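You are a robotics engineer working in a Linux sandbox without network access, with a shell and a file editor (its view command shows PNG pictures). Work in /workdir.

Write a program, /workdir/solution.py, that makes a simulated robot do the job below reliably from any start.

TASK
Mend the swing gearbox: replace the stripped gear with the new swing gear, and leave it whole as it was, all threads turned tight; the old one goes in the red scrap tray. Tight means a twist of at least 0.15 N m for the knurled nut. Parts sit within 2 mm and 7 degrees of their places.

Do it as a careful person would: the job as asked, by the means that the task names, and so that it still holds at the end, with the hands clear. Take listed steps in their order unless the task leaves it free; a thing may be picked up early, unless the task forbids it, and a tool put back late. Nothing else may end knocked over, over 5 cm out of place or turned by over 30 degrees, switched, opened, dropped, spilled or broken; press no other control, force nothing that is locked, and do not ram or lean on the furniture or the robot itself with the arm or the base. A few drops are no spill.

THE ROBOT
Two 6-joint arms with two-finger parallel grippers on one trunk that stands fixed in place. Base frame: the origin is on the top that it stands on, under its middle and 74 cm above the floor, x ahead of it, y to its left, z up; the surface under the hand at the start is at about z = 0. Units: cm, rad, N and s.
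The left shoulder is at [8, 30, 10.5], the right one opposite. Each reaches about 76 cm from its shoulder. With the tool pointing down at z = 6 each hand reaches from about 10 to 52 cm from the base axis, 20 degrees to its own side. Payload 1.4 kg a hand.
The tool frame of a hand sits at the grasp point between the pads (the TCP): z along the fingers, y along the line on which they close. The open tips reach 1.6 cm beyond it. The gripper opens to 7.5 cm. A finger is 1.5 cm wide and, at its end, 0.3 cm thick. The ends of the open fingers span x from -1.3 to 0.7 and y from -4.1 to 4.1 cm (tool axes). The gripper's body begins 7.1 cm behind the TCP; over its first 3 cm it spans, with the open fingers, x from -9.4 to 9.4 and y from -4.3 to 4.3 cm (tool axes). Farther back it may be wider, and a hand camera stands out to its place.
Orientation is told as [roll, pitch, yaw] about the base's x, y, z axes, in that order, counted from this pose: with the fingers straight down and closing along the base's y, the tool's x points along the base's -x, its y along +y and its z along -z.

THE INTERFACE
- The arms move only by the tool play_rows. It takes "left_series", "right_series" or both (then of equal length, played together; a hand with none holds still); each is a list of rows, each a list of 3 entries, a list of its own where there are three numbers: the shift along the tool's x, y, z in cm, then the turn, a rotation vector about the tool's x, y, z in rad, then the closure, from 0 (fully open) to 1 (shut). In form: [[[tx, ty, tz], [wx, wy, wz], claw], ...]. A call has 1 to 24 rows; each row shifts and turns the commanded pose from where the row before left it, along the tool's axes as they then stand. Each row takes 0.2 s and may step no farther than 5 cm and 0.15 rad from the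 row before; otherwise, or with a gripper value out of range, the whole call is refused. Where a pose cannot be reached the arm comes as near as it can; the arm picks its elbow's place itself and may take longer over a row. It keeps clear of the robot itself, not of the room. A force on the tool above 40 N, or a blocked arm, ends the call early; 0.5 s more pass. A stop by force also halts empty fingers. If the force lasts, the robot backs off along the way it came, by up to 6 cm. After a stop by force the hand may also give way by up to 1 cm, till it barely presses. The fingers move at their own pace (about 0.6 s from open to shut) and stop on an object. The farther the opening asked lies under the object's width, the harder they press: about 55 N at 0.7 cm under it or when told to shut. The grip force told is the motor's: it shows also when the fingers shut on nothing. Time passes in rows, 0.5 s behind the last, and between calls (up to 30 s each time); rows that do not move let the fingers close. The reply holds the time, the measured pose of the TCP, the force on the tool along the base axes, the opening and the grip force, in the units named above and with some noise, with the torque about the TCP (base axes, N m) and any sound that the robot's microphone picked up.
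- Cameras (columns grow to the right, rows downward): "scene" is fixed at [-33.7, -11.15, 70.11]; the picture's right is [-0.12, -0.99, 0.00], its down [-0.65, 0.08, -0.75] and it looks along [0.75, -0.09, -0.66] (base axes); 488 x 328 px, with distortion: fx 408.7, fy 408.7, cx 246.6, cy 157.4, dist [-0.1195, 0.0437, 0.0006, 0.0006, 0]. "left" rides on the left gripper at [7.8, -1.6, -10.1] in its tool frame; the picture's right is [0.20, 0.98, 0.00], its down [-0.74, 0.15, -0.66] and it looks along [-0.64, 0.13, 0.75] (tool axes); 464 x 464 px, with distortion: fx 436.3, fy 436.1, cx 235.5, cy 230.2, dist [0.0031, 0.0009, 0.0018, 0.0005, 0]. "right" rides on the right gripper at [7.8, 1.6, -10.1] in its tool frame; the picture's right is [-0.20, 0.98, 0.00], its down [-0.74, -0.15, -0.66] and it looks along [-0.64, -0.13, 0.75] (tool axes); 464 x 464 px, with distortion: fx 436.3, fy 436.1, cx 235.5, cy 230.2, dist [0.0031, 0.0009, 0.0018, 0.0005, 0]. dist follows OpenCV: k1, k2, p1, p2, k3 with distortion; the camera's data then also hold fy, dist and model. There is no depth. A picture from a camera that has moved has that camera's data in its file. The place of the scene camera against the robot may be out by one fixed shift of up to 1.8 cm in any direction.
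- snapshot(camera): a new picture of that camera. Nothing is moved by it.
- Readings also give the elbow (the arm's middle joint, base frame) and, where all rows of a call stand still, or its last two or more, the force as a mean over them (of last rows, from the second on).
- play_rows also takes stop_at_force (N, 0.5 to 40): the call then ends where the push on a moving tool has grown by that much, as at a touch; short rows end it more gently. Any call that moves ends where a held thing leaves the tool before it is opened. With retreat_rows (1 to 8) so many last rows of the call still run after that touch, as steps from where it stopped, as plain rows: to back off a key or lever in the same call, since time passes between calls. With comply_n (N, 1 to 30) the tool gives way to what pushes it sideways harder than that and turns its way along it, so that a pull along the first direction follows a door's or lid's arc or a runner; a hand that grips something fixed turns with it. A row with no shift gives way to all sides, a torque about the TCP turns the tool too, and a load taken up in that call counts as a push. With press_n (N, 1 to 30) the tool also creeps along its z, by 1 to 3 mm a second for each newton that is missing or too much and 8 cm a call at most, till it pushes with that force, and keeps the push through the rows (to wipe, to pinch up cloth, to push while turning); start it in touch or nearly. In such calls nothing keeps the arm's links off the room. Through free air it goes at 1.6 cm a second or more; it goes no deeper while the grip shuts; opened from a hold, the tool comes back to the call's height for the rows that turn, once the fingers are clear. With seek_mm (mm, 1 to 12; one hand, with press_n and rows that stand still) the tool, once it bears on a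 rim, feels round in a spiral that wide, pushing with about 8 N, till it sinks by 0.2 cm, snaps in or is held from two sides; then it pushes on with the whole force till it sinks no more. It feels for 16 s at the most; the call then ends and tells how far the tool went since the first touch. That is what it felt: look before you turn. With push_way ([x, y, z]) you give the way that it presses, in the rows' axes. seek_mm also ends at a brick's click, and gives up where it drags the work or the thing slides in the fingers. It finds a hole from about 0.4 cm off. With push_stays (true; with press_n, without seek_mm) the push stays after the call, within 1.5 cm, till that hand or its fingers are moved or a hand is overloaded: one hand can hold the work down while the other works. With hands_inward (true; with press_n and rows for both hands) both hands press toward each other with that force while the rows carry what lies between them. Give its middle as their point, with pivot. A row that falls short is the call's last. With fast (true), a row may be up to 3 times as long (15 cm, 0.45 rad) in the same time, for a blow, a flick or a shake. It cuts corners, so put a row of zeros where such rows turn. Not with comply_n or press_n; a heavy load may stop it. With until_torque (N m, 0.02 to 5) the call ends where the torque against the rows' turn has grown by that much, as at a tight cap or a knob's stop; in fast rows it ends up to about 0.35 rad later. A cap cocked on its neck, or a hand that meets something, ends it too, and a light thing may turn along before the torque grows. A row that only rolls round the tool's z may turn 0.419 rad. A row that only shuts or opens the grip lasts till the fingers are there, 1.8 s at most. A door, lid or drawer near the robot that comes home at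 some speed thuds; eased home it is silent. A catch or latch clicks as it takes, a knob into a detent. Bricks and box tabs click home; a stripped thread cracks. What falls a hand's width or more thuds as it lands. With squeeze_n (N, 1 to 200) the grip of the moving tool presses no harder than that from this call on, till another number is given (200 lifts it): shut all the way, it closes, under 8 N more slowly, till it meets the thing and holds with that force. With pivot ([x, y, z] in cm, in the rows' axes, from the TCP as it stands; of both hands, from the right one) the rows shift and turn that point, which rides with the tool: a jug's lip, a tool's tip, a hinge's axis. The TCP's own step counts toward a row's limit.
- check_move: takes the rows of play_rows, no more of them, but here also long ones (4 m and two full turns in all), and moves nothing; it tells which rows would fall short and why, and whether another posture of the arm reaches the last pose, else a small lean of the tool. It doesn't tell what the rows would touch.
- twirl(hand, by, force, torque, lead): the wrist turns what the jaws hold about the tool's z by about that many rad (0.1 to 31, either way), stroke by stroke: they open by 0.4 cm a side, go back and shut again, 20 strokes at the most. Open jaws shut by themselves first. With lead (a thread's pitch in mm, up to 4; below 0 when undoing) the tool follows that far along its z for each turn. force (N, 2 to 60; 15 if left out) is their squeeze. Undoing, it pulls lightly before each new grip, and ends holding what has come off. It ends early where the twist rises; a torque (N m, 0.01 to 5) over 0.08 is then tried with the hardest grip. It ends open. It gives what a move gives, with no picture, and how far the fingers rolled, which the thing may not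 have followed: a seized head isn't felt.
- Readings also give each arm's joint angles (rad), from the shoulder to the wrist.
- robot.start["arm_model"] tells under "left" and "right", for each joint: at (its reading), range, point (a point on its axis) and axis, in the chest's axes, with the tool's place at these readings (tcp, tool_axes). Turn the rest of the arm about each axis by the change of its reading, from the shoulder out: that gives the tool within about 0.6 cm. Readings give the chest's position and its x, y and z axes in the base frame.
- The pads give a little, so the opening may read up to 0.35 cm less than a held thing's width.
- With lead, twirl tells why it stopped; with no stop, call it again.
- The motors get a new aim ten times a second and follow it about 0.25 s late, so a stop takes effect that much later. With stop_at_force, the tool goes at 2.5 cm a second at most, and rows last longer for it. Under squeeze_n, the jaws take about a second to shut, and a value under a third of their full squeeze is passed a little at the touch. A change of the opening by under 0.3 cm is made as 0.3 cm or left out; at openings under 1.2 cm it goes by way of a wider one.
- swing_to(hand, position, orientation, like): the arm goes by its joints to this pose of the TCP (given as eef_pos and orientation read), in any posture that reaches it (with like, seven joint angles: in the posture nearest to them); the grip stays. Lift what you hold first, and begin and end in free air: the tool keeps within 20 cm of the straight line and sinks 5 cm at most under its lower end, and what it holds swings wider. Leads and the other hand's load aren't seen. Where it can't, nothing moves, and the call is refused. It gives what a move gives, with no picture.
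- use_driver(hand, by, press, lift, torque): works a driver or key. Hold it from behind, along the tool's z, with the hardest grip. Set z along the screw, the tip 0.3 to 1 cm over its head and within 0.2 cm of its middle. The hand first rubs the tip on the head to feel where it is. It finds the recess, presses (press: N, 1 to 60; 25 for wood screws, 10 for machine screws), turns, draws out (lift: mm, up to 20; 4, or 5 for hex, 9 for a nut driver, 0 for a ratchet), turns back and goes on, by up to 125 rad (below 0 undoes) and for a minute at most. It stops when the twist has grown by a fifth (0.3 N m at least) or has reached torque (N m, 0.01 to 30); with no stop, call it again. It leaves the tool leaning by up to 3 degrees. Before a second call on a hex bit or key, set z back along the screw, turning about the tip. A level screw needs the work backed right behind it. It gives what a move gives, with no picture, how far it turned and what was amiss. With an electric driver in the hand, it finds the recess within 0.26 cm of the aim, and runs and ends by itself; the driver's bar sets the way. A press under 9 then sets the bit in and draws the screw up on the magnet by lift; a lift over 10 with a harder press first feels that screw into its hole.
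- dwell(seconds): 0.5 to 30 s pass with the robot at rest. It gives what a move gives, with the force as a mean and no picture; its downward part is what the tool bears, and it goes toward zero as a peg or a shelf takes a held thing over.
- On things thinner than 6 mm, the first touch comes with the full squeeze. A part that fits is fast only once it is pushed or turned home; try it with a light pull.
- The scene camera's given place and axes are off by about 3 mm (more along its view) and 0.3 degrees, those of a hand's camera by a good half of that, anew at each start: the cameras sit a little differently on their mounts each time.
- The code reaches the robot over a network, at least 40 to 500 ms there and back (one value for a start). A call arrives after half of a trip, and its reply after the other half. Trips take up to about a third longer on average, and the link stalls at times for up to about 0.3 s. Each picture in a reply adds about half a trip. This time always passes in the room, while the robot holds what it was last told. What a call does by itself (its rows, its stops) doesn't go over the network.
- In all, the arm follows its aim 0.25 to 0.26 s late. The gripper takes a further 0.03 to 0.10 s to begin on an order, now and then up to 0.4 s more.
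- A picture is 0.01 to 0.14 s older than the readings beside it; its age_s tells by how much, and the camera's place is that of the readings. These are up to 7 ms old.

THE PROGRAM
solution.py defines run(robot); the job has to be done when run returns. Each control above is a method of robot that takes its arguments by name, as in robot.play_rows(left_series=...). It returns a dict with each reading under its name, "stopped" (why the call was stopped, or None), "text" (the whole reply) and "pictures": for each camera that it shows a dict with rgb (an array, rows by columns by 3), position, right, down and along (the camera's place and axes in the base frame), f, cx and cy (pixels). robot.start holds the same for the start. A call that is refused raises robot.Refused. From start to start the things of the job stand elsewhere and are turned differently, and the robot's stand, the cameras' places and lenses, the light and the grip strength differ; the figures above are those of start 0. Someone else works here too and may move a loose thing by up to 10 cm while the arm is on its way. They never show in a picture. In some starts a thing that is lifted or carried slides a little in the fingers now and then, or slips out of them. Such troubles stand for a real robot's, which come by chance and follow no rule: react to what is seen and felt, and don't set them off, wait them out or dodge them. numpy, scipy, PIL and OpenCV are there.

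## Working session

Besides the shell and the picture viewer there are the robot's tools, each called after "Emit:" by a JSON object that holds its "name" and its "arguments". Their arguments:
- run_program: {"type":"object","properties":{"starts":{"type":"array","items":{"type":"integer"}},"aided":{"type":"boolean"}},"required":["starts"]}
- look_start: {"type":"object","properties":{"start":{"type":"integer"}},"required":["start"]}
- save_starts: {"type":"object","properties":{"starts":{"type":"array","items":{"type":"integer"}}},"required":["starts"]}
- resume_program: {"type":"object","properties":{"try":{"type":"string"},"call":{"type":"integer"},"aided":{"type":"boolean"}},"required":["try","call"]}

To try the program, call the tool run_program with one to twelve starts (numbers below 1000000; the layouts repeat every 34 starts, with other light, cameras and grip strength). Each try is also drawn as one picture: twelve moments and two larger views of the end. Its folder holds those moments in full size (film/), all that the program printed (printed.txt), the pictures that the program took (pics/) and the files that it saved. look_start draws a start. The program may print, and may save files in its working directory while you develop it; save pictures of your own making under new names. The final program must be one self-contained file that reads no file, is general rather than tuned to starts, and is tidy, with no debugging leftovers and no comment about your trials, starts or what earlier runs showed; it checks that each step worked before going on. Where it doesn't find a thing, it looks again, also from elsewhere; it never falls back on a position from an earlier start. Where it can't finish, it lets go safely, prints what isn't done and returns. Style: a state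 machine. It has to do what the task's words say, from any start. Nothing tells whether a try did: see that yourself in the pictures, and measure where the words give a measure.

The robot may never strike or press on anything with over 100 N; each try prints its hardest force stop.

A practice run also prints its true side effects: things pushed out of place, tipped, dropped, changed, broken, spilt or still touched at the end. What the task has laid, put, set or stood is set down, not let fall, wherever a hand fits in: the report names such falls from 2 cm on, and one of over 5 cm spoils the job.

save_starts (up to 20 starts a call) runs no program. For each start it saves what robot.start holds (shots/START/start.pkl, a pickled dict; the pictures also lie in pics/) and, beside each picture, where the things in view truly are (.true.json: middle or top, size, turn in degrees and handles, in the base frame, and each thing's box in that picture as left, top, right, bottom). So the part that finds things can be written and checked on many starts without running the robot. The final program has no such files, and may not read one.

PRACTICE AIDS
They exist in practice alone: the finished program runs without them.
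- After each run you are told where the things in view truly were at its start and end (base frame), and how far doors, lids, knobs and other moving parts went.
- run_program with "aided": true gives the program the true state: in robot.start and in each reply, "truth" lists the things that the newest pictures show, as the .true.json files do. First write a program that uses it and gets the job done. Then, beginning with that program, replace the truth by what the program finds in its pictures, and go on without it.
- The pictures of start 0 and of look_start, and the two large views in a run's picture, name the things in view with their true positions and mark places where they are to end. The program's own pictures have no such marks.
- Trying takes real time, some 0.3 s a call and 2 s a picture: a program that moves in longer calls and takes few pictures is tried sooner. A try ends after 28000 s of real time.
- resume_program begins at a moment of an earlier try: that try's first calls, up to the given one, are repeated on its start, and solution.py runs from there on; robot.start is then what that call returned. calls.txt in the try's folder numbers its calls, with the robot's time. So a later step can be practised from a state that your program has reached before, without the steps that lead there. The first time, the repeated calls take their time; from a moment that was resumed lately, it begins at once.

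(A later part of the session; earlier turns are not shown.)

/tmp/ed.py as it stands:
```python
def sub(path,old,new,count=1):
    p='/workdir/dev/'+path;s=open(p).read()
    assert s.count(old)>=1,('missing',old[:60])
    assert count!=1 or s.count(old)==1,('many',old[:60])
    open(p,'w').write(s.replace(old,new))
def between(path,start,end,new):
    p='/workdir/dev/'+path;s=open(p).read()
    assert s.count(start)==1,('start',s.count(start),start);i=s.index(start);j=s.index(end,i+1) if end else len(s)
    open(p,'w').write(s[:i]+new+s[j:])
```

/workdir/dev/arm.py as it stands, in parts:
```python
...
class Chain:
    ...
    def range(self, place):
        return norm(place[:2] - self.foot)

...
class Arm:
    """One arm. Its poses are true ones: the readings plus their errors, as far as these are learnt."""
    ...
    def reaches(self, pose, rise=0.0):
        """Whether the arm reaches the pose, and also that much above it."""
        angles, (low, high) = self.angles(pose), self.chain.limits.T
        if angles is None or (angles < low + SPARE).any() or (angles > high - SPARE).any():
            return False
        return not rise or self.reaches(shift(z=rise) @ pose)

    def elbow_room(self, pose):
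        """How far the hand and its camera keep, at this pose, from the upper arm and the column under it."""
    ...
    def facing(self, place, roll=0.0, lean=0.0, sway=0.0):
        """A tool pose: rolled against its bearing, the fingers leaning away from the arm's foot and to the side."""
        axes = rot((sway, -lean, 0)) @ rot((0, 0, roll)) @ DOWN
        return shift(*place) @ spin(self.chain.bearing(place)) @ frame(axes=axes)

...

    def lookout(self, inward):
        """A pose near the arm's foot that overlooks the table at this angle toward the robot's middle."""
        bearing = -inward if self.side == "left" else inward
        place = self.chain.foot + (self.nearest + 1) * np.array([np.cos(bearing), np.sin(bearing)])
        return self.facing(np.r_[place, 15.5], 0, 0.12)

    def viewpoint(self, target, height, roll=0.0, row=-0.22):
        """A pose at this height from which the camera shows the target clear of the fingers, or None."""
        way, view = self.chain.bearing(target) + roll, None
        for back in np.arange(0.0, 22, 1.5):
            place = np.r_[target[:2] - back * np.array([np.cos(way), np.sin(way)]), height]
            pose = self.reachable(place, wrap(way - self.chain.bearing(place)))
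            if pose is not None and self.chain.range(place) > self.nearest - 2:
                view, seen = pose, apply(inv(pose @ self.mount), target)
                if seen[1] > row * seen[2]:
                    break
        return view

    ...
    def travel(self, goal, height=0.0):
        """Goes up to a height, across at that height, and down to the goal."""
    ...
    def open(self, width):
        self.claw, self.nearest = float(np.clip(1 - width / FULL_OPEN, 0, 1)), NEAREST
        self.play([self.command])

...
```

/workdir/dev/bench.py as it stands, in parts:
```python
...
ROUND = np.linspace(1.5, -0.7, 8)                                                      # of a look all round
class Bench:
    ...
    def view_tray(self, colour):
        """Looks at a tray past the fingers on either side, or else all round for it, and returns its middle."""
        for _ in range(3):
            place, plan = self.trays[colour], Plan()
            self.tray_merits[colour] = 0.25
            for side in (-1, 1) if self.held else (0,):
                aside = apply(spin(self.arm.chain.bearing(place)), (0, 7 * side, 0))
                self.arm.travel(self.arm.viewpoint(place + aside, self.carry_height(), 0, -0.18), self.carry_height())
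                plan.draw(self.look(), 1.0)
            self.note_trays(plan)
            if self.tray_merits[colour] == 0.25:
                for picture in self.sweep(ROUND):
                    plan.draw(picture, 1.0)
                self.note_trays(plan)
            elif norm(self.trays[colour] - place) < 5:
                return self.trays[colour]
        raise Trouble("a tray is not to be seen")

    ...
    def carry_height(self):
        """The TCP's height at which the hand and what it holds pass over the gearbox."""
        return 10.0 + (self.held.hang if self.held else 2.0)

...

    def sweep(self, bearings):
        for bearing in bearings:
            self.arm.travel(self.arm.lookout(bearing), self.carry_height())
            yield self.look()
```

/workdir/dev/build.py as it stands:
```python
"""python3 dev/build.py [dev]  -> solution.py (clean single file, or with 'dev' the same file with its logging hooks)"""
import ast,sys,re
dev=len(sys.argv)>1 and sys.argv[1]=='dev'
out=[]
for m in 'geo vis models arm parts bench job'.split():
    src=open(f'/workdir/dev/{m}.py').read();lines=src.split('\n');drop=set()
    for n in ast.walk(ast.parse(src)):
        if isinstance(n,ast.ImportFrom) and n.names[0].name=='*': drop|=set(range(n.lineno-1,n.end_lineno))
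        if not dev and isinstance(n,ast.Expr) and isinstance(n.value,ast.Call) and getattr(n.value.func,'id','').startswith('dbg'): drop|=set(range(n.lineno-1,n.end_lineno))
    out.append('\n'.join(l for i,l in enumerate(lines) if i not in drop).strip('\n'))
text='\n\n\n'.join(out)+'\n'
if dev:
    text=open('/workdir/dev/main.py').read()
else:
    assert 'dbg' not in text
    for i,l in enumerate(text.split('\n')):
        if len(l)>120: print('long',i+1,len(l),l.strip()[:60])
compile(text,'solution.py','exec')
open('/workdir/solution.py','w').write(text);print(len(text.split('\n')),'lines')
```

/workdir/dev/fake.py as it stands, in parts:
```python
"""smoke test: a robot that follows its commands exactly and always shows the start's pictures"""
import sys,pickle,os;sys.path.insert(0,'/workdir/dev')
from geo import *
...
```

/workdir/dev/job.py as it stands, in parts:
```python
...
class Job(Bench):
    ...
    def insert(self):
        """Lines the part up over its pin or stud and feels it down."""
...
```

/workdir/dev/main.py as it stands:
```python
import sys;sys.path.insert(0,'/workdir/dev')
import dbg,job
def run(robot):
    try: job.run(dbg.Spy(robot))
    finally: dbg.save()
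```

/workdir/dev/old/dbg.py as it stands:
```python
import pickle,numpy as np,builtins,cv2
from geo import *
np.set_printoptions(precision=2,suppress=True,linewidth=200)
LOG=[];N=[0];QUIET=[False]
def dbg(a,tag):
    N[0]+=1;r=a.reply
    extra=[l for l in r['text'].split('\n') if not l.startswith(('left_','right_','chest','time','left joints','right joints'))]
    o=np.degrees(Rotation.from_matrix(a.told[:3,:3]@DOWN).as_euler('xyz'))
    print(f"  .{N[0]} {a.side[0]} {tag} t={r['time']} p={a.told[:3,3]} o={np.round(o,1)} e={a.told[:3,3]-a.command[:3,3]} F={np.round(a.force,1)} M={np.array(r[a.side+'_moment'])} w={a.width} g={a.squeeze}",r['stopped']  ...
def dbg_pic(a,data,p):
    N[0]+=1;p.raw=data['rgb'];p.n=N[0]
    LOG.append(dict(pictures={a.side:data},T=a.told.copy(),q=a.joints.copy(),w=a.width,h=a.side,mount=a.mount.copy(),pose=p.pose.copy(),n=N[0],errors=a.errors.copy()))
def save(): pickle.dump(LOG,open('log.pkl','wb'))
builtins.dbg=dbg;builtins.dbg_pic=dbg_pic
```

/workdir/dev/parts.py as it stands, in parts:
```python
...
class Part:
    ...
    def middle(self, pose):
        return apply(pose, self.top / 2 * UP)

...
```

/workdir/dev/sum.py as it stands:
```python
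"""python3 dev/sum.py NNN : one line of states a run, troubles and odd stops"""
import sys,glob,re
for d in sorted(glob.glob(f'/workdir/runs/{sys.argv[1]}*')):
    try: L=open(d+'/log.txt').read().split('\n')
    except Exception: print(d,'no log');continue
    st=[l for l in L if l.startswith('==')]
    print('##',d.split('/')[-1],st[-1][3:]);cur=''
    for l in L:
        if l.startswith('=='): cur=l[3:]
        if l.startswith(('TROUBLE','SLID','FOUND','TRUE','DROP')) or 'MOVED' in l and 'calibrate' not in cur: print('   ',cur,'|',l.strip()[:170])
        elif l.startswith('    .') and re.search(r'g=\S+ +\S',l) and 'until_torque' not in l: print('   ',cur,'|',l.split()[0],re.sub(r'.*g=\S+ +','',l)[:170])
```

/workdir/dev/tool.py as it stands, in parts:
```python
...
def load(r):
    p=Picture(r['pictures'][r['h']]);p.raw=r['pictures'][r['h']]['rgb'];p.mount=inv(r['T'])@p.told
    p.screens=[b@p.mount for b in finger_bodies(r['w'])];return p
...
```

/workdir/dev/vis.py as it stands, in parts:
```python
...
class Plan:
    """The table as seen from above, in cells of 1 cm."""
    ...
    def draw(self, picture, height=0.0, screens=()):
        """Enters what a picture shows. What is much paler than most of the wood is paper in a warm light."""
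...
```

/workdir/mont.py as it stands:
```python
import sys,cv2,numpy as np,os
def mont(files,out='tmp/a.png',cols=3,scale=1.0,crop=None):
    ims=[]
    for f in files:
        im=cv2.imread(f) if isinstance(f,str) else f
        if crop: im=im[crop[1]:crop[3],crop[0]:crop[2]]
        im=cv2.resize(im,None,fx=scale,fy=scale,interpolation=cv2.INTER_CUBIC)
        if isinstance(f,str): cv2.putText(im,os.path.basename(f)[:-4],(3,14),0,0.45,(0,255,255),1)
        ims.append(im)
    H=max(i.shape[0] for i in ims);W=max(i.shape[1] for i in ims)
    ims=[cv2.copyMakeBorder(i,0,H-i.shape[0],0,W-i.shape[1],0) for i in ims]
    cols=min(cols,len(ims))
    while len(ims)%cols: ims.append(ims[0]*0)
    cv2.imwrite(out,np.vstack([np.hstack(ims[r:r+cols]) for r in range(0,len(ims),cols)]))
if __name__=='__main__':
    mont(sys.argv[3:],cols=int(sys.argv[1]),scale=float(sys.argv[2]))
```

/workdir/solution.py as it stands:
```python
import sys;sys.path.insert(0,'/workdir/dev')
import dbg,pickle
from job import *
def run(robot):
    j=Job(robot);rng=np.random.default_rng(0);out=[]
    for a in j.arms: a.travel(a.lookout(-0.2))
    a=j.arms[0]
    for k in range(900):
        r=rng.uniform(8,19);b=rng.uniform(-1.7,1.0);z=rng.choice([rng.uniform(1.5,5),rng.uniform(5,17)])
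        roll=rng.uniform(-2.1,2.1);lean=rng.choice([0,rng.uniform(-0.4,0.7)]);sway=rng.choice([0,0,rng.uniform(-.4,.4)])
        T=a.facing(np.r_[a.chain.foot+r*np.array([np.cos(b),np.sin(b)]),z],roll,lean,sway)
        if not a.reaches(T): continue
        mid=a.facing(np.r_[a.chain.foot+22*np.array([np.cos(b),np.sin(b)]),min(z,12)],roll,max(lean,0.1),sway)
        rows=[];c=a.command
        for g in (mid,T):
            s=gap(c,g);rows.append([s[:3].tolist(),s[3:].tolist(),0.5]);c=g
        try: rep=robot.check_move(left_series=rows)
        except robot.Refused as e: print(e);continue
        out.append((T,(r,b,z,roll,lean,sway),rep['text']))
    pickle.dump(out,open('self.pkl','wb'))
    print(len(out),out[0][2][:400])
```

View /workdir/tmp/a.png

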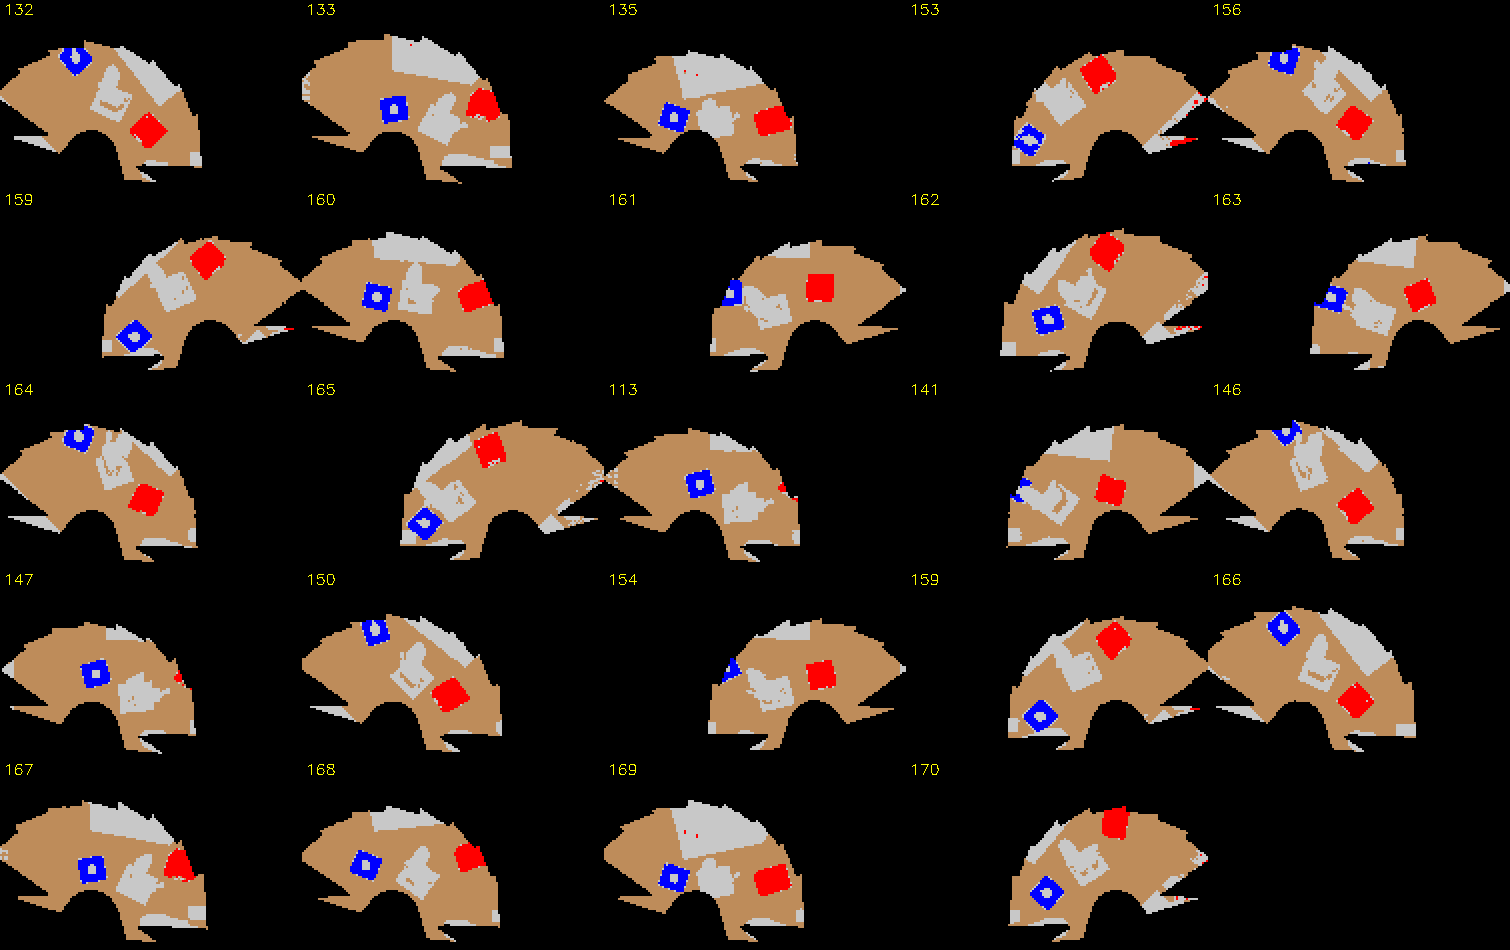

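```bash
cd /workdir; cat > tmp/p.py <<'EOF'
import sys;sys.path.insert(0,'/workdir/dev')
from ed import *
between('arm.py','    def lookout(self, inward):','    def viewpoint(','''    def lookout(self, inward, far=False):
        """A pose near the arm's foot that overlooks the table at this angle toward the robot's middle."""
        bearing = -inward if self.side == "left" else inward
        place = self.chain.foot + (20 if far else self.nearest + 1) * np.array([np.cos(bearing), np.sin(bearing)])
        return self.facing(np.r_[place, 15.5], 0, 0.32 if far else 0.12)

''')
sub('bench.py','''    def sweep(self, bearings):
        for bearing in bearings:
            self.arm.travel(self.arm.lookout(bearing), self.carry_height())
''','''    def sweep(self, bearings, far=False):
        for bearing in bearings:
            self.arm.travel(self.arm.lookout(bearing, far), self.carry_height())
''')
sub('bench.py','''        for _ in range(3):
            place, plan = self.trays[colour], Plan()
''','''        for attempt in range(3):
            place, plan = self.trays[colour], Plan()
''')
sub('bench.py','''                for picture in self.sweep(ROUND):
                    plan.draw(picture, 1.0)
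''','''                for picture in self.sweep(ROUND[1:], True) if attempt else self.sweep(ROUND):
                    plan.draw(picture, 1.0)
''')
EOF
python3 tmp/p.py; python3 dev/build.py dev; python3 dev/fake.py 14; python3 - <<'EOF'
import sys;sys.path.insert(0,'/workdir/dev')
import dbg,pickle
from job import *
a=Arm(None,'left',pickle.load(open('shots/5/start.pkl','rb')))
for far in (0,1): print([(a.reaches(a.lookout(b,far)),round(a.elbow_room(a.lookout(b,far)),1)) for b in ROUND[:2]])
EOF
```

```text
6 lines
[(True, 3.3), (True, 3.3)]
[(True, 5.5), (True, 5.5)]
ok
```

Emit:
{"name": "run_program", "arguments": {"starts": [169,113,171,172,173,174,175,176,177,178,179,182], "aided": true}}

```text
start 169: the program ran to its end; ended at 1280 s after 980 calls; force stops 0; side effects: none; picture: runs/043_start169/film.png
truly, at the start (base frame, cm): swing gear case middle [23.4, 19.6, 3.8], turned -81.0 degrees; new swing gear middle [26.3, 40.4, 1.5], turned -110.0 degrees; worm wheel middle [20.4, 20.5, 5.6], turned -81.0 degrees; gearbox cover middle [20.7, 19.1, 6.5], turned -81.0 degrees; knurled nut middle [19.8, 24.7, 7.0], turned -81.0 degrees; knurled nut middle [21.5, 13.6, 7.0], turned -81.0 degrees; scrap top [23.1, -7.5, 0.4], turned -76.0 degrees; blue spares tray middle [26.3, 40.4, 0.6], turned -110.0 degrees; gearbox leaflet middle [49.3, 16.8, 13.3], turned -79.0 degrees; red scrap tray middle [23.1, -7.5, 1.2], turned -76.0 degrees
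truly, at the end (base frame, cm): swing gear case middle [23.4, 19.6, 3.8], turned -81.0 degrees; worm wheel middle [20.4, 20.5, 5.6], turned -81.0 degrees; gearbox cover middle [20.7, 19.1, 6.4], turned -81.0 degrees; knurled nut middle [19.8, 24.7, 7.0], turned -71.0 degrees; knurled nut middle [21.5, 13.6, 7.0], turned -36.0 degrees; stripped gear middle [23.8, -8.8, 1.5], turned -142.0 degrees; blue spares tray middle [26.3, 40.4, 0.6], turned -110.0 degrees; red scrap tray middle [23.1, -7.5, 1.2], turned -76.0 degrees; gearbox leaflet middle [49.3, 16.8, 13.3], turned -79.0 degrees
grasp: the first nut is not where it was
The gearbox is mended.

start 113: the program ran to its end; ended at 1311 s after 1055 calls; force stops 0; side effects: none; picture: runs/043_start113/film.png
truly, at the start (base frame, cm): swing gear case middle [21.6, 6.6, 3.8], turned -86.0 degrees; new swing gear middle [34.0, 26.8, 1.5], turned -75.0 degrees; worm wheel middle [18.7, 7.8, 5.6], turned -86.0 degrees; gearbox cover middle [18.8, 6.4, 6.5], turned -86.0 degrees; knurled nut middle [18.4, 12.0, 7.0], turned -86.0 degrees; knurled nut middle [19.1, 0.8, 7.0], turned -86.0 degrees; scrap top [31.7, -21.5, 0.4], turned -125.0 degrees; blue spares tray middle [34.0, 26.8, 0.6], turned -75.0 degrees; red scrap tray middle [31.7, -21.5, 1.2], turned -125.0 degrees; gearbox leaflet middle [60.7, -0.7, 13.3], turned -93.0 degrees
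truly, at the end (base frame, cm): swing gear case middle [21.6, 6.6, 3.8], turned -86.0 degrees; worm wheel middle [18.7, 7.8, 5.6], turned -86.0 degrees; gearbox cover middle [18.7, 6.3, 6.4], turned -87.0 degrees; knurled nut middle [18.4, 12.0, 7.0], turned -69.0 degrees; knurled nut middle [19.1, 0.8, 7.0], turned -45.0 degrees; stripped gear middle [33.5, -22.6, 1.5], turned -95.0 degrees; scrap top [31.7, -21.5, 0.4], turned -125.0 degrees; red scrap tray middle [31.7, -21.5, 1.2], turned -125.0 degrees; blue spares tray middle [34.0, 26.8, 0.6], turned -75.0 degrees
grasp: the second nut is not where it was
insert: the left arm was stopped: stopped in row 5 (left hand): the held thing left the tool; the commanded pose is now the measured one
The gearbox is mended.

start 171: the program ran to its end; ended at 1425 s after 881 calls; force stops 0; side effects: none; picture: runs/043_start171/film.png
truly, at the start (base frame, cm): swing gear case middle [24.3, 19.0, 3.8], turned -122.0 degrees; new swing gear middle [26.0, 43.3, 1.5], turned -83.0 degrees; gearbox cover middle [22.0, 20.5, 6.5], turned -122.0 degrees; knurled nut middle [24.9, 25.2, 7.0], turned -122.0 degrees; knurled nut middle [19.0, 15.7, 7.0], turned -122.0 degrees; scrap top [28.5, -8.9, 0.4], turned -116.0 degrees; gearbox leaflet middle [56.1, 15.0, 13.3], turned -95.0 degrees; blue spares tray middle [26.0, 43.3, 0.6], turned -83.0 degrees; red scrap tray middle [28.5, -8.9, 1.2], turned -116.0 degrees
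truly, at the end (base frame, cm): swing gear case middle [24.3, 19.0, 3.8], turned -122.0 degrees; worm wheel middle [22.7, 21.7, 5.6], turned -122.0 degrees; gearbox cover middle [21.9, 20.4, 6.4], turned -122.0 degrees; knurled nut middle [25.0, 25.2, 7.0], turned -106.0 degrees; knurled nut middle [19.0, 15.7, 7.0], turned -75.0 degrees; stripped gear middle [30.5, -9.5, 1.5], turned -169.0 degrees; blue spares tray middle [26.0, 43.3, 0.6], turned -83.0 degrees; red scrap tray middle [28.5, -8.9, 1.2], turned -116.0 degrees
The gearbox is mended.

start 172: the program ran to its end; ended at 1274 s after 990 calls; force stops 0; side effects: none; picture: runs/043_start172/film.png
truly, at the start (base frame, cm): swing gear case middle [28.5, -13.6, 3.8], turned -64.0 degrees; new swing gear middle [21.9, 8.2, 1.5], turned -51.0 degrees; worm wheel middle [25.4, -13.6, 5.6], turned -64.0 degrees; gearbox cover middle [26.0, -14.9, 6.5], turned -64.0 degrees; knurled nut middle [23.5, -9.8, 7.0], turned -64.0 degrees; knurled nut middle [28.4, -19.9, 7.0], turned -64.0 degrees; scrap top [55.0, -27.7, 0.4], turned -52.0 degrees; red scrap tray middle [55.0, -27.7, 1.2], turned -52.0 degrees; blue spares tray middle [21.9, 8.2, 0.6], turned -51.0 degrees; gearbox leaflet middle [56.2, 8.0, 13.3], turned -53.0 degrees
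truly, at the end (base frame, cm): swing gear case middle [28.5, -13.7, 3.8], turned -64.0 degrees; worm wheel middle [25.4, -13.6, 5.6], turned -159.0 degrees; gearbox cover middle [25.9, -15.0, 6.4], turned -64.0 degrees; knurled nut middle [23.5, -9.8, 7.0], turned -43.0 degrees; knurled nut middle [28.4, -19.9, 7.0], turned -2.0 degrees; stripped gear middle [56.9, -28.0, 1.5], turned -106.0 degrees; scrap top [55.0, -27.7, 0.4], turned -52.0 degrees; blue spares tray middle [21.9, 8.2, 0.6], turned -51.0 degrees; red scrap tray middle [55.0, -27.7, 1.2], turned -52.0 degrees; gearbox leaflet middle [56.2, 8.0, 13.3], turned -53.0 degrees
grasp: the worm wheel is not where it was
The gearbox is mended.

start 173: the program ran to its end; ended at 1363 s after 941 calls; force stops 0; side effects: none; picture: runs/043_start173/film.png
truly, at the start (base frame, cm): swing gear case middle [39.3, 15.9, 3.8], turned -106.0 degrees; new swing gear middle [56.2, 39.3, 1.5], turned -118.0 degrees; worm wheel middle [37.0, 18.0, 5.6], turned -106.0 degrees; gearbox cover middle [36.6, 16.7, 6.5], turned -106.0 degrees; knurled nut middle [38.2, 22.0, 7.0], turned -106.0 degrees; knurled nut middle [35.1, 11.3, 7.0], turned -106.0 degrees; scrap top [19.7, 3.2, 0.4], turned -132.0 degrees; blue spares tray middle [56.2, 39.3, 0.6], turned -118.0 degrees; red scrap tray middle [19.7, 3.2, 1.2], turned -132.0 degrees; gearbox leaflet middle [56.5, -1.9, 13.3], turned -137.0 degrees
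truly, at the end (base frame, cm): swing gear case middle [39.3, 15.9, 3.8], turned -106.0 degrees; worm wheel middle [37.0, 18.0, 5.6], turned -106.0 degrees; gearbox cover middle [36.7, 16.6, 6.4], turned -106.0 degrees; knurled nut middle [38.2, 22.0, 7.0], turned -112.0 degrees; knurled nut middle [35.1, 11.3, 7.0], turned -97.0 degrees; stripped gear middle [20.7, 3.6, 1.5], turned -149.0 degrees; scrap top [19.7, 3.2, 0.4], turned -132.0 degrees; red scrap tray middle [19.7, 3.2, 1.2], turned -132.0 degrees; blue spares tray middle [56.2, 39.3, 0.6], turned -118.0 degrees
The gearbox is mended.

start 174: the program ran to its end; ended at 1446 s after 932 calls; force stops 0; side effects: none; picture: runs/043_start174/film.png
truly, at the start (base frame, cm): swing gear case middle [21.6, 14.5, 3.8], turned -119.0 degrees; new swing gear middle [34.6, 40.8, 1.5], turned -89.0 degrees; worm wheel middle [19.8, 17.1, 5.6], turned -119.0 degrees; gearbox cover middle [19.2, 15.8, 6.5], turned -119.0 degrees; knurled nut middle [21.9, 20.7, 7.0], turned -119.0 degrees; knurled nut middle [16.4, 11.0, 7.0], turned -119.0 degrees; scrap top [34.0, -9.3, 0.4], turned -78.0 degrees; blue spares tray middle [34.6, 40.8, 0.6], turned -89.0 degrees; gearbox leaflet middle [59.2, 19.3, 13.3], turned -98.0 degrees; red scrap tray middle [34.0, -9.3, 1.2], turned -78.0 degrees
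truly, at the end (base frame, cm): swing gear case middle [21.6, 14.5, 3.8], turned -119.0 degrees; worm wheel middle [19.9, 17.1, 5.6], turned -119.0 degrees; gearbox cover middle [19.1, 15.9, 6.4], turned -119.0 degrees; knurled nut middle [21.9, 20.7, 7.0], turned -92.0 degrees; knurled nut middle [16.4, 11.0, 7.0], turned -92.0 degrees; blue spares tray middle [34.6, 40.8, 0.6], turned -89.0 degrees; red scrap tray middle [34.0, -9.3, 1.2], turned -78.0 degrees; gearbox leaflet middle [59.2, 19.3, 13.3], turned -98.0 degrees
The gearbox is mended.

start 175: the program ran to its end; ended at 1419 s after 1051 calls; force stops 0; side effects: none; picture: runs/043_start175/film.png
truly, at the start (base frame, cm): swing gear case middle [22.3, 0.1, 3.8], turned -36.0 degrees; new swing gear middle [30.2, 22.0, 1.5], turned -107.0 degrees; worm wheel middle [19.5, -1.4, 5.6], turned -36.0 degrees; gearbox cover middle [20.7, -2.2, 6.5], turned -36.0 degrees; knurled nut middle [16.1, 1.1, 7.0], turned -36.0 degrees; knurled nut middle [25.2, -5.5, 7.0], turned -36.0 degrees; blue spares tray middle [30.2, 22.0, 0.6], turned -107.0 degrees; red scrap tray middle [28.1, -26.5, 1.2], turned -107.0 degrees; gearbox leaflet middle [57.1, -6.0, 13.3], turned -97.0 degrees
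truly, at the end (base frame, cm): swing gear case middle [22.3, 0.1, 3.8], turned -36.0 degrees; worm wheel middle [19.5, -1.4, 5.6], turned -36.0 degrees; gearbox cover middle [20.7, -2.3, 6.4], turned -36.0 degrees; knurled nut middle [16.1, 1.1, 7.0], turned -26.0 degrees; knurled nut middle [25.2, -5.5, 7.0], turned -39.0 degrees; stripped gear middle [28.6, -27.6, 1.5], turned -100.0 degrees; blue spares tray middle [30.2, 22.0, 0.6], turned -107.0 degrees; red scrap tray middle [28.1, -26.5, 1.2], turned -107.0 degrees
The gearbox is mended.

start 176: the program ran to its end; ended at 1454 s after 982 calls; force stops 0; side effects: none; picture: runs/043_start176/film.png
truly, at the start (base frame, cm): swing gear case middle [38.3, 24.8, 3.8], turned 167.0 degrees; new swing gear middle [56.3, 38.5, 1.5], turned -137.0 degrees; worm wheel middle [40.3, 27.2, 5.6], turned 167.0 degrees; gearbox cover middle [39.0, 27.6, 6.5], turned 167.0 degrees; knurled nut middle [44.4, 26.3, 7.0], turned 167.0 degrees; knurled nut middle [33.5, 28.8, 7.0], turned 167.0 degrees; scrap top [22.8, 2.9, 0.4], turned -107.0 degrees; blue spares tray middle [56.3, 38.5, 0.6], turned -137.0 degrees; red scrap tray middle [22.8, 2.9, 1.2], turned -107.0 degrees; gearbox leaflet middle [60.1, -0.3, 13.3], turned -133.0 degrees
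truly, at the end (base frame, cm): swing gear case middle [38.3, 24.9, 3.8], turned 167.0 degrees; worm wheel middle [40.3, 27.3, 5.6], turned 167.0 degrees; gearbox cover middle [38.9, 27.6, 6.4], turned 167.0 degrees; knurled nut middle [44.4, 26.3, 7.0], turned 161.0 degrees; knurled nut middle [33.5, 28.9, 7.0], turned -165.0 degrees; stripped gear middle [23.5, 2.0, 1.5], turned 121.0 degrees; scrap top [22.8, 2.9, 0.4], turned -107.0 degrees; red scrap tray middle [22.8, 2.9, 1.2], turned -107.0 degrees; blue spares tray middle [56.3, 38.5, 0.6], turned -137.0 degrees
The gearbox is mended.

start 177: the program ran to its end; ended at 1325 s after 966 calls; force stops 0; side effects: none; picture: runs/043_start177/film.png
truly, at the start (base frame, cm): swing gear case middle [33.5, -1.5, 3.8], turned -29.0 degrees; new swing gear middle [14.4, 13.0, 1.5], turned -60.0 degrees; worm wheel middle [30.9, -3.3, 5.6], turned -29.0 degrees; gearbox cover middle [32.2, -3.9, 6.5], turned -29.0 degrees; knurled nut middle [27.3, -1.2, 7.0], turned -29.0 degrees; knurled nut middle [37.1, -6.6, 7.0], turned -29.0 degrees; scrap top [49.3, -18.7, 0.4], turned -45.0 degrees; red scrap tray middle [49.3, -18.7, 1.2], turned -45.0 degrees; gearbox leaflet middle [50.0, 16.7, 13.3], turned -52.0 degrees; blue spares tray middle [14.4, 13.0, 0.6], turned -60.0 degrees
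truly, at the end (base frame, cm): swing gear case middle [33.5, -1.5, 3.8], turned -29.0 degrees; worm wheel middle [30.9, -3.3, 5.6], turned -29.0 degrees; gearbox cover middle [32.1, -4.0, 6.4], turned -29.0 degrees; knurled nut middle [27.3, -1.2, 7.0], turned -84.0 degrees; knurled nut middle [37.1, -6.6, 7.0], turned -14.0 degrees; stripped gear middle [50.6, -19.4, 1.5], turned -77.0 degrees; scrap top [49.3, -18.7, 0.4], turned -45.0 degrees; blue spares tray middle [14.4, 13.0, 0.6], turned -60.0 degrees; gearbox leaflet middle [50.0, 16.7, 13.3], turned -52.0 degrees; red scrap tray middle [49.3, -18.7, 1.2], turned -45.0 degrees
The gearbox is mended.

start 178: the program ran to its end; ended at 1472 s after 938 calls; force stops 0; side effects: none; picture: runs/043_start178/film.png
truly, at the start (base frame, cm): swing gear case middle [27.6, -15.9, 3.8], turned -9.0 degrees; new swing gear middle [19.3, 5.8, 1.5], turned -51.0 degrees; worm wheel middle [25.8, -18.5, 5.6], turned -9.0 degrees; gearbox cover middle [27.2, -18.7, 6.5], turned -9.0 degrees; knurled nut middle [21.7, -17.8, 7.0], turned -9.0 degrees; knurled nut middle [32.7, -19.5, 7.0], turned -9.0 degrees; scrap top [55.4, -28.1, 0.4], turned -42.0 degrees; red scrap tray middle [55.4, -28.1, 1.2], turned -42.0 degrees; blue spares tray middle [19.3, 5.8, 0.6], turned -51.0 degrees; gearbox leaflet middle [55.1, 7.8, 13.3], turned -60.0 degrees
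truly, at the end (base frame, cm): swing gear case middle [27.6, -15.9, 3.8], turned -9.0 degrees; worm wheel middle [25.8, -18.5, 5.6], turned -9.0 degrees; gearbox cover middle [27.2, -18.6, 6.4], turned -9.0 degrees; knurled nut middle [21.6, -17.8, 7.0], turned 12.0 degrees; knurled nut middle [32.7, -19.5, 7.0], turned 29.0 degrees; stripped gear middle [57.3, -28.5, 1.5], turned -43.0 degrees; scrap top [55.4, -28.1, 0.4], turned -42.0 degrees; blue spares tray middle [19.3, 5.8, 0.6], turned -51.0 degrees; red scrap tray middle [55.4, -28.1, 1.2], turned -42.0 degrees; gearbox leaflet middle [55.1, 7.8, 13.3], turned -60.0 degrees
The gearbox is mended.

start 179: the program ran to its end; ended at 1353 s after 974 calls; force stops 0; side effects: none; picture: runs/043_start179/film.png
truly, at the start (base frame, cm): swing gear case middle [21.6, -6.1, 3.8], turned -68.0 degrees; new swing gear middle [12.5, 14.1, 1.5], turned -55.0 degrees; worm wheel middle [18.5, -5.9, 5.6], turned -68.0 degrees; gearbox cover middle [19.0, -7.2, 6.5], turned -68.0 degrees; knurled nut middle [17.0, -2.0, 7.0], turned -68.0 degrees; knurled nut middle [21.1, -12.4, 7.0], turned -68.0 degrees; scrap top [48.4, -19.0, 0.4], turned -67.0 degrees; red scrap tray middle [48.4, -19.0, 1.2], turned -67.0 degrees; gearbox leaflet middle [49.2, 18.1, 13.3], turned -53.0 degrees; blue spares tray middle [12.5, 14.1, 0.6], turned -55.0 degrees
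truly, at the end (base frame, cm): swing gear case middle [21.6, -6.1, 3.8], turned -68.0 degrees; worm wheel middle [18.5, -5.9, 5.6], turned -68.0 degrees; gearbox cover middle [19.0, -7.3, 6.4], turned -69.0 degrees; knurled nut middle [17.0, -2.0, 7.0], turned -44.0 degrees; knurled nut middle [21.1, -12.4, 7.0], turned -28.0 degrees; stripped gear middle [48.5, -19.5, 1.5], turned -122.0 degrees; scrap top [48.4, -19.0, 0.4], turned -67.0 degrees; blue spares tray middle [12.5, 14.1, 0.6], turned -55.0 degrees; gearbox leaflet middle [49.2, 18.1, 13.3], turned -53.0 degrees; red scrap tray middle [48.4, -19.0, 1.2], turned -67.0 degrees
grasp: the right arm was stopped: out of reach
grasp: the fingers have met the new gear
grasp: the right arm was stopped: out of reach
The gearbox is mended.

start 182: the program ran to its end; ended at 1280 s after 982 calls; force stops 0; side effects: none; picture: runs/043_start182/film.png
truly, at the start (base frame, cm): swing gear case middle [30.2, -10.9, 3.8], turned -22.0 degrees; new swing gear middle [19.6, 9.6, 1.5], turned -42.0 degrees; worm wheel middle [27.9, -13.0, 5.6], turned -22.0 degrees; gearbox cover middle [29.2, -13.5, 6.5], turned -22.0 degrees; knurled nut middle [24.0, -11.4, 7.0], turned -22.0 degrees; knurled nut middle [34.4, -15.6, 7.0], turned -22.0 degrees; scrap top [54.0, -28.1, 0.4], turned -32.0 degrees; red scrap tray middle [54.0, -28.1, 1.2], turned -32.0 degrees; blue spares tray middle [19.6, 9.6, 0.6], turned -42.0 degrees; gearbox leaflet middle [56.8, 7.0, 13.3], turned -54.0 degrees
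truly, at the end (base frame, cm): swing gear case middle [30.2, -10.9, 3.8], turned -22.0 degrees; worm wheel middle [27.9, -13.0, 5.6], turned -21.0 degrees; gearbox cover middle [29.2, -13.5, 6.4], turned -22.0 degrees; knurled nut middle [24.0, -11.4, 7.0], turned -20.0 degrees; knurled nut middle [34.4, -15.6, 7.0], turned -29.0 degrees; stripped gear middle [55.9, -28.5, 1.5], turned -73.0 degrees; scrap top [54.0, -28.1, 0.4], turned -32.0 degrees; blue spares tray middle [19.6, 9.6, 0.6], turned -42.0 degrees; red scrap tray middle [54.0, -28.1, 1.2], turned -32.0 degrees
grasp: the new gear is not where it was
The gearbox is mended.
```

```bash
cd /workdir; python3 dev/build.py >/dev/null; cp solution.py tmp/solution_043.py; mkdir -p tmp/dev043; cp dev/{geo,vis,models,arm,parts,bench,job}.py tmp/dev043/; python3 dev/sum.py 043 | cut -c1-230 | sed 's/hand out of reach, approached as far as the arm can://'
```

```text
## 043_start113 withdraw (call 1052, t=1305.3)
    grasp second nut (call 580, t=692.1) | TROUBLE the second nut is not where it was
    insert first nut (call 801, t=951.5) | .802 stopped in row 5 (left hand): the held thing left the tool; the commanded pose is now the measured one stopped in row 5 (left hand): the held thing left the tool; the com
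    insert first nut (call 801, t=951.5) | TROUBLE the left arm was stopped: stopped in row 5 (left hand): the held thing left the tool; the commanded pose is now the measured one
    search first nut (call 808, t=960.6) | FOUND [23.28 21.09  0.56] 1.6719929852461621
    insert first nut (call 846, t=1053.2) | SLID 0.57 0.74 [-0.06  0.07 -0.35  0.01  0.02  0.  ]
## 043_start169 withdraw (call 977, t=1275.4)
    grasp first nut (call 773, t=1014.6) | TROUBLE the first nut is not where it was
## 043_start171 withdraw (call 878, t=1419.0)
## 043_start172 withdraw (call 987, t=1267.5)
    grasp worm wheel (call 456, t=579.9) | TROUBLE the worm wheel is not where it was
    search worm wheel (call 469, t=597.7) | FOUND [ 41.87 -32.15   2.25] 1.1725268234352375
    insert first nut (call 827, t=1054.6) | SLID 0.60 0.85 [-0.08  0.03 -0.17  0.02  0.04 -0.  ]
## 043_start173 withdraw (call 938, t=1357.8)
## 043_start174 withdraw (call 929, t=1441.0)
    insert first nut (call 774, t=1184.1) | SLID 0.57 0.69 [-0.    0.02 -0.05  0.03  0.02 -0.  ]
## 043_start175 withdraw (call 1047, t=1410.5)
## 043_start176 withdraw (call 979, t=1448.7)
## 043_start177 withdraw (call 963, t=1319.0)
    insert first nut (call 802, t=1081.6) | SLID 0.69 0.81 [-0.03  0.01 -0.1   0.02  0.02 -0.  ]
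## 043_start178 withdraw (call 935, t=1465.7)
## 043_start179 withdraw (call 971, t=1345.6)
    search new gear (call 378, t=541.9) | FOUND [12.31 14.13  1.99] 0.66665040329686
    grasp new gear (call 386, t=556.9) | .391 right  row 3 (row 3: the arm would meet the other arm; short by 0.1 cm and 0.087 rad)
    grasp new gear (call 386, t=556.9) | TROUBLE the right arm was stopped: out of reach
    search new gear (call 399, t=584.1) | FOUND [12.35 17.29  2.02] 1.484806450949679
    grasp new gear (call 407, t=600.2) | TROUBLE the fingers have met the new gear
    search new gear (call 425, t=627.8) | FOUND [12.21 17.37  1.71] 1.703830099019624
    grasp new gear (call 433, t=643.5) | .445 right  row 2 (row 2: the arm would meet the other arm; short by 0.3 cm and 0.0 rad)
    grasp new gear (call 433, t=643.5) | TROUBLE the right arm was stopped: out of reach
    search new gear (call 454, t=673.7) | FOUND [12.17 17.37  1.76] 1.6919360518205402
## 043_start182 withdraw (call 979, t=1274.4)
    grasp new gear (call 401, t=547.3) | TROUBLE the new gear is not where it was
```

```bash
cd /workdir; sed -n '/== approach new gear/,/== lift new gear/p' runs/043_start179/log.txt | grep -v " box \|^sync" | sed 's/F=\[[^]]*\] Mz=[^ ]* //; s/ g=[0-9.]*//' | awk '/^    \./{n=substr($1,2)+0; if(!((n>=387&&n<=391)||(n>=409&&n<=417)||(n>=440&&n<=445))) next} {print}' | cut -c1-140 | head -90; python3 dev/show.py 043_start179 376 378 380 393 399 413 -p
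```

```text
== approach new gear (call 375, t=535.1)
tray 3 [12. 14.  0.] 0.68
== search new gear (call 378, t=541.9)
  #380-382 find new gear 0.57 276 [12.29 14.12  1.96] 1 
  #380-382 find new gear 0.43 188 [12.43 13.97  1.21] 145 
  #380-382 find new gear 0.46 194 [12.63 13.9   0.93] 178 
  #384-386 find new gear 0.58 277 [12.31 14.13  1.99] 1 
  #384-386 find new gear 0.44 194 [12.37 14.31  1.39] 123 
  #384-386 find new gear 0.46 194 [12.63 13.91  0.97] 178 
FOUND [12.31 14.13  1.99] 0.66665040329686
== grasp new gear (call 386, t=556.9)
hold [-65.15   0.31   0.59] [12.32 14.12  3.34]
    .387 r24  t=566.2 p=[12.51 14.86 12.16] s=[-51.  11.   2.] e=[ 0.27 -0.   -0.28] w=7.46 
    .388 r5  t=567.9 p=[12.25 14.77  7.75] s=[-65.   2.   2.] e=[ 0.23 -0.08 -0.01] w=7.46 
    .389 r1  t=570.2 p=[12.13 14.7   7.49] s=[-65.   2.   2.] e=[ 0.11 -0.15 -0.27] w=2.27 
  #390 new gear table 0.93 [12.32 17.07  0.87] [ 0.3 -0.5] 2
    .391 r3  t=573.1 p=[12.38 17.59  5.69] s=[-66.   7.   1.] e=[ 0.38 -0.19 -0.05] w=2.27  right hand out of reach, approached as far as th
TROUBLE the right arm was stopped: out of reach
== recover new gear (call 391, t=573.1)
== approach new gear (call 398, t=582.2)
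== search new gear (call 399, t=584.1)
  #401-403 find new gear 0.59 277 [12.3  17.25  1.98] 1 
  #401-403 find new gear 0.40 193 [12.29 17.2   1.3 ] 137 
  #401-403 find new gear 0.54 193 [12.58 17.12  0.9 ] 177 
  #405-407 find new gear 0.57 277 [12.35 17.29  2.02] 1 
  #405-407 find new gear 0.40 187 [12.53 17.1   1.23] 145 
  #405-407 find new gear 0.50 193 [12.65 17.11  0.99] 177 
FOUND [12.35 17.29  2.02] 1.484806450949679
== grasp new gear (call 407, t=600.2)
hold [99.24  1.27  0.77] [12.36 17.26  3.37]
    .409 r1  t=607.5 p=[12.15 17.91  7.61] s=[99.  5.  2.] e=[ 0.18 -0.02 -0.09] w=2.3 
  #410 new gear table 0.85 [12.3  17.24  1.01] [ 0.4 -1.3] 2
    .411 r2  t=609.2 p=[12.11 17.77  5.7 ] s=[99.  1.  2.] e=[ 0.2  -0.14 -0.05] w=2.3 
    .412 r1  t=610.2 p=[11.92 17.98  5.87] s=[99.  1.  2.] e=[ 0.18 -0.04  0.09] w=2.3 
    .413 r1  t=611.0 p=[11.91 17.97  5.7 ] s=[99.  1.  2.] e=[0.18 0.01 0.01] w=2.3 
  #414 new gear table 0.89 [12.2  17.23  1.03] [ 0.1 -0.3] 2
line_up [ 0.1   0.08 -0.06] [ 0.09  0.16 -0.4 ]
    .415 r2  t=612.6 p=[11.86 17.88  5.29] s=[99.  1.  2.] e=[ 0.19 -0.04  0.2 ] w=2.3 
    .416 r2  t=613.7 p=[11.86 17.88  5.28] s=[99.  1.  2.] e=[ 0.22 -0.05  0.79] w=2.3 
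TROUBLE the fingers have met the new gear
== recover new gear (call 416, t=613.7)
    .417 r1  t=614.6 p=[11.86 17.88  5.28] s=[99.  1.  2.] e=[ 0.22 -0.05  0.79] w=2.3 
== approach new gear (call 424, t=626.1)
== search new gear (call 425, t=627.8)
  #427-429 find new gear 0.59 277 [12.22 17.32  1.97] 1 
  #427-429 find new gear 0.49 194 [12.49 17.18  0.86] 180 
  #431-433 find new gear 0.52 277 [12.21 17.37  1.71] 2 
  #431-433 find new gear 0.42 190 [12.51 17.48  1.56] 140 
  #431-433 find new gear 0.47 193 [12.73 17.01  1.02] 178 
FOUND [12.21 17.37  1.71] 1.703830099019624
== grasp new gear (call 433, t=643.5)
hold [97.84  0.93  1.43] [12.24 17.35  3.06]
  #436 new gear table 0.82 [12.2  17.33  1.  ] [ 1.1 -1.2] 2
    .440 r1  t=655.1 p=[11.93 18.    5.89] s=[99.  2.  2.] e=[ 0.35 -0.01  0.56] w=2.3 
    .441 r1  t=656.0 p=[11.93 18.    5.89] s=[99.  2.  2.] e=[0.43 0.01 0.69] w=2.3 
    .442 r1  t=656.9 p=[11.92 18.01  5.89] s=[99.  2.  2.] e=[0.45 0.04 0.74] w=2.3 
    .443 r1  t=657.8 p=[11.94 17.93  5.72] s=[99.  1.  2.] e=[ 0.47 -0.01  0.57] w=2.3 
  #444 new gear table 0.90 [12.19 17.23  1.05] [ 0.1 -0.3] 2
line_up [ 0.12  0.05 -0.06] [-0.07  0.12 -0.43]
    .445 r2  t=659.5 p=[11.89 17.97  5.67] s=[99.  1.  2.] e=[0.49 0.06 1.12] w=2.3  right hand out of reach, approached as far as the arm c
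TROUBLE the right arm was stopped: out of reach
== recover new gear (call 445, t=659.5)
== approach new gear (call 453, t=672.0)
== search new gear (call 454, t=673.7)
  #456-458 find new gear 0.61 277 [12.3  17.28  2.02] 1 
  #456-458 find new gear 0.47 193 [12.19 17.41  1.25] 135 
  #456-458 find new gear 0.43 194 [12.39 17.4   1.61] 121 
  #456-458 find new gear 0.43 187 [12.28 17.29  1.13] 142 
  #456-458 find new gear 0.54 194 [12.54 17.15  0.87] 179 
  #460-462 find new gear 0.51 276 [12.17 17.37  1.76] 2 
  #460-462 find new gear 0.44 193 [12.61 17.06  1.4 ] 150 
  #460-462 find new gear 0.46 193 [12.71 17.01  1.  ] 178 
FOUND [12.17 17.37  1.76] 1.6919360518205402
== grasp new gear (call 462, t=689.9)
hold [-52.51   8.93  -9.3 ] [12.21 17.35  3.11]
  #466 new gear table 0.88 [12.33 17.24  0.99] [ 0.9 -0.7] 2
  #472 new gear table 0.86 [12.16 17.26  0.96] [-0.1 -0.5] 2
line_up [ 0.14  0.01 -0.01] [-0.15  0.2   0.15]
  #477 new gear table 0.87 [12.13 17.27  0.99] [ 0.1 -0.6] 2
line_up [ 0.03 -0.01 -0.04] [-0.37  0.09 -0.05]
== lift new gear (call 478, t=714.5)
```

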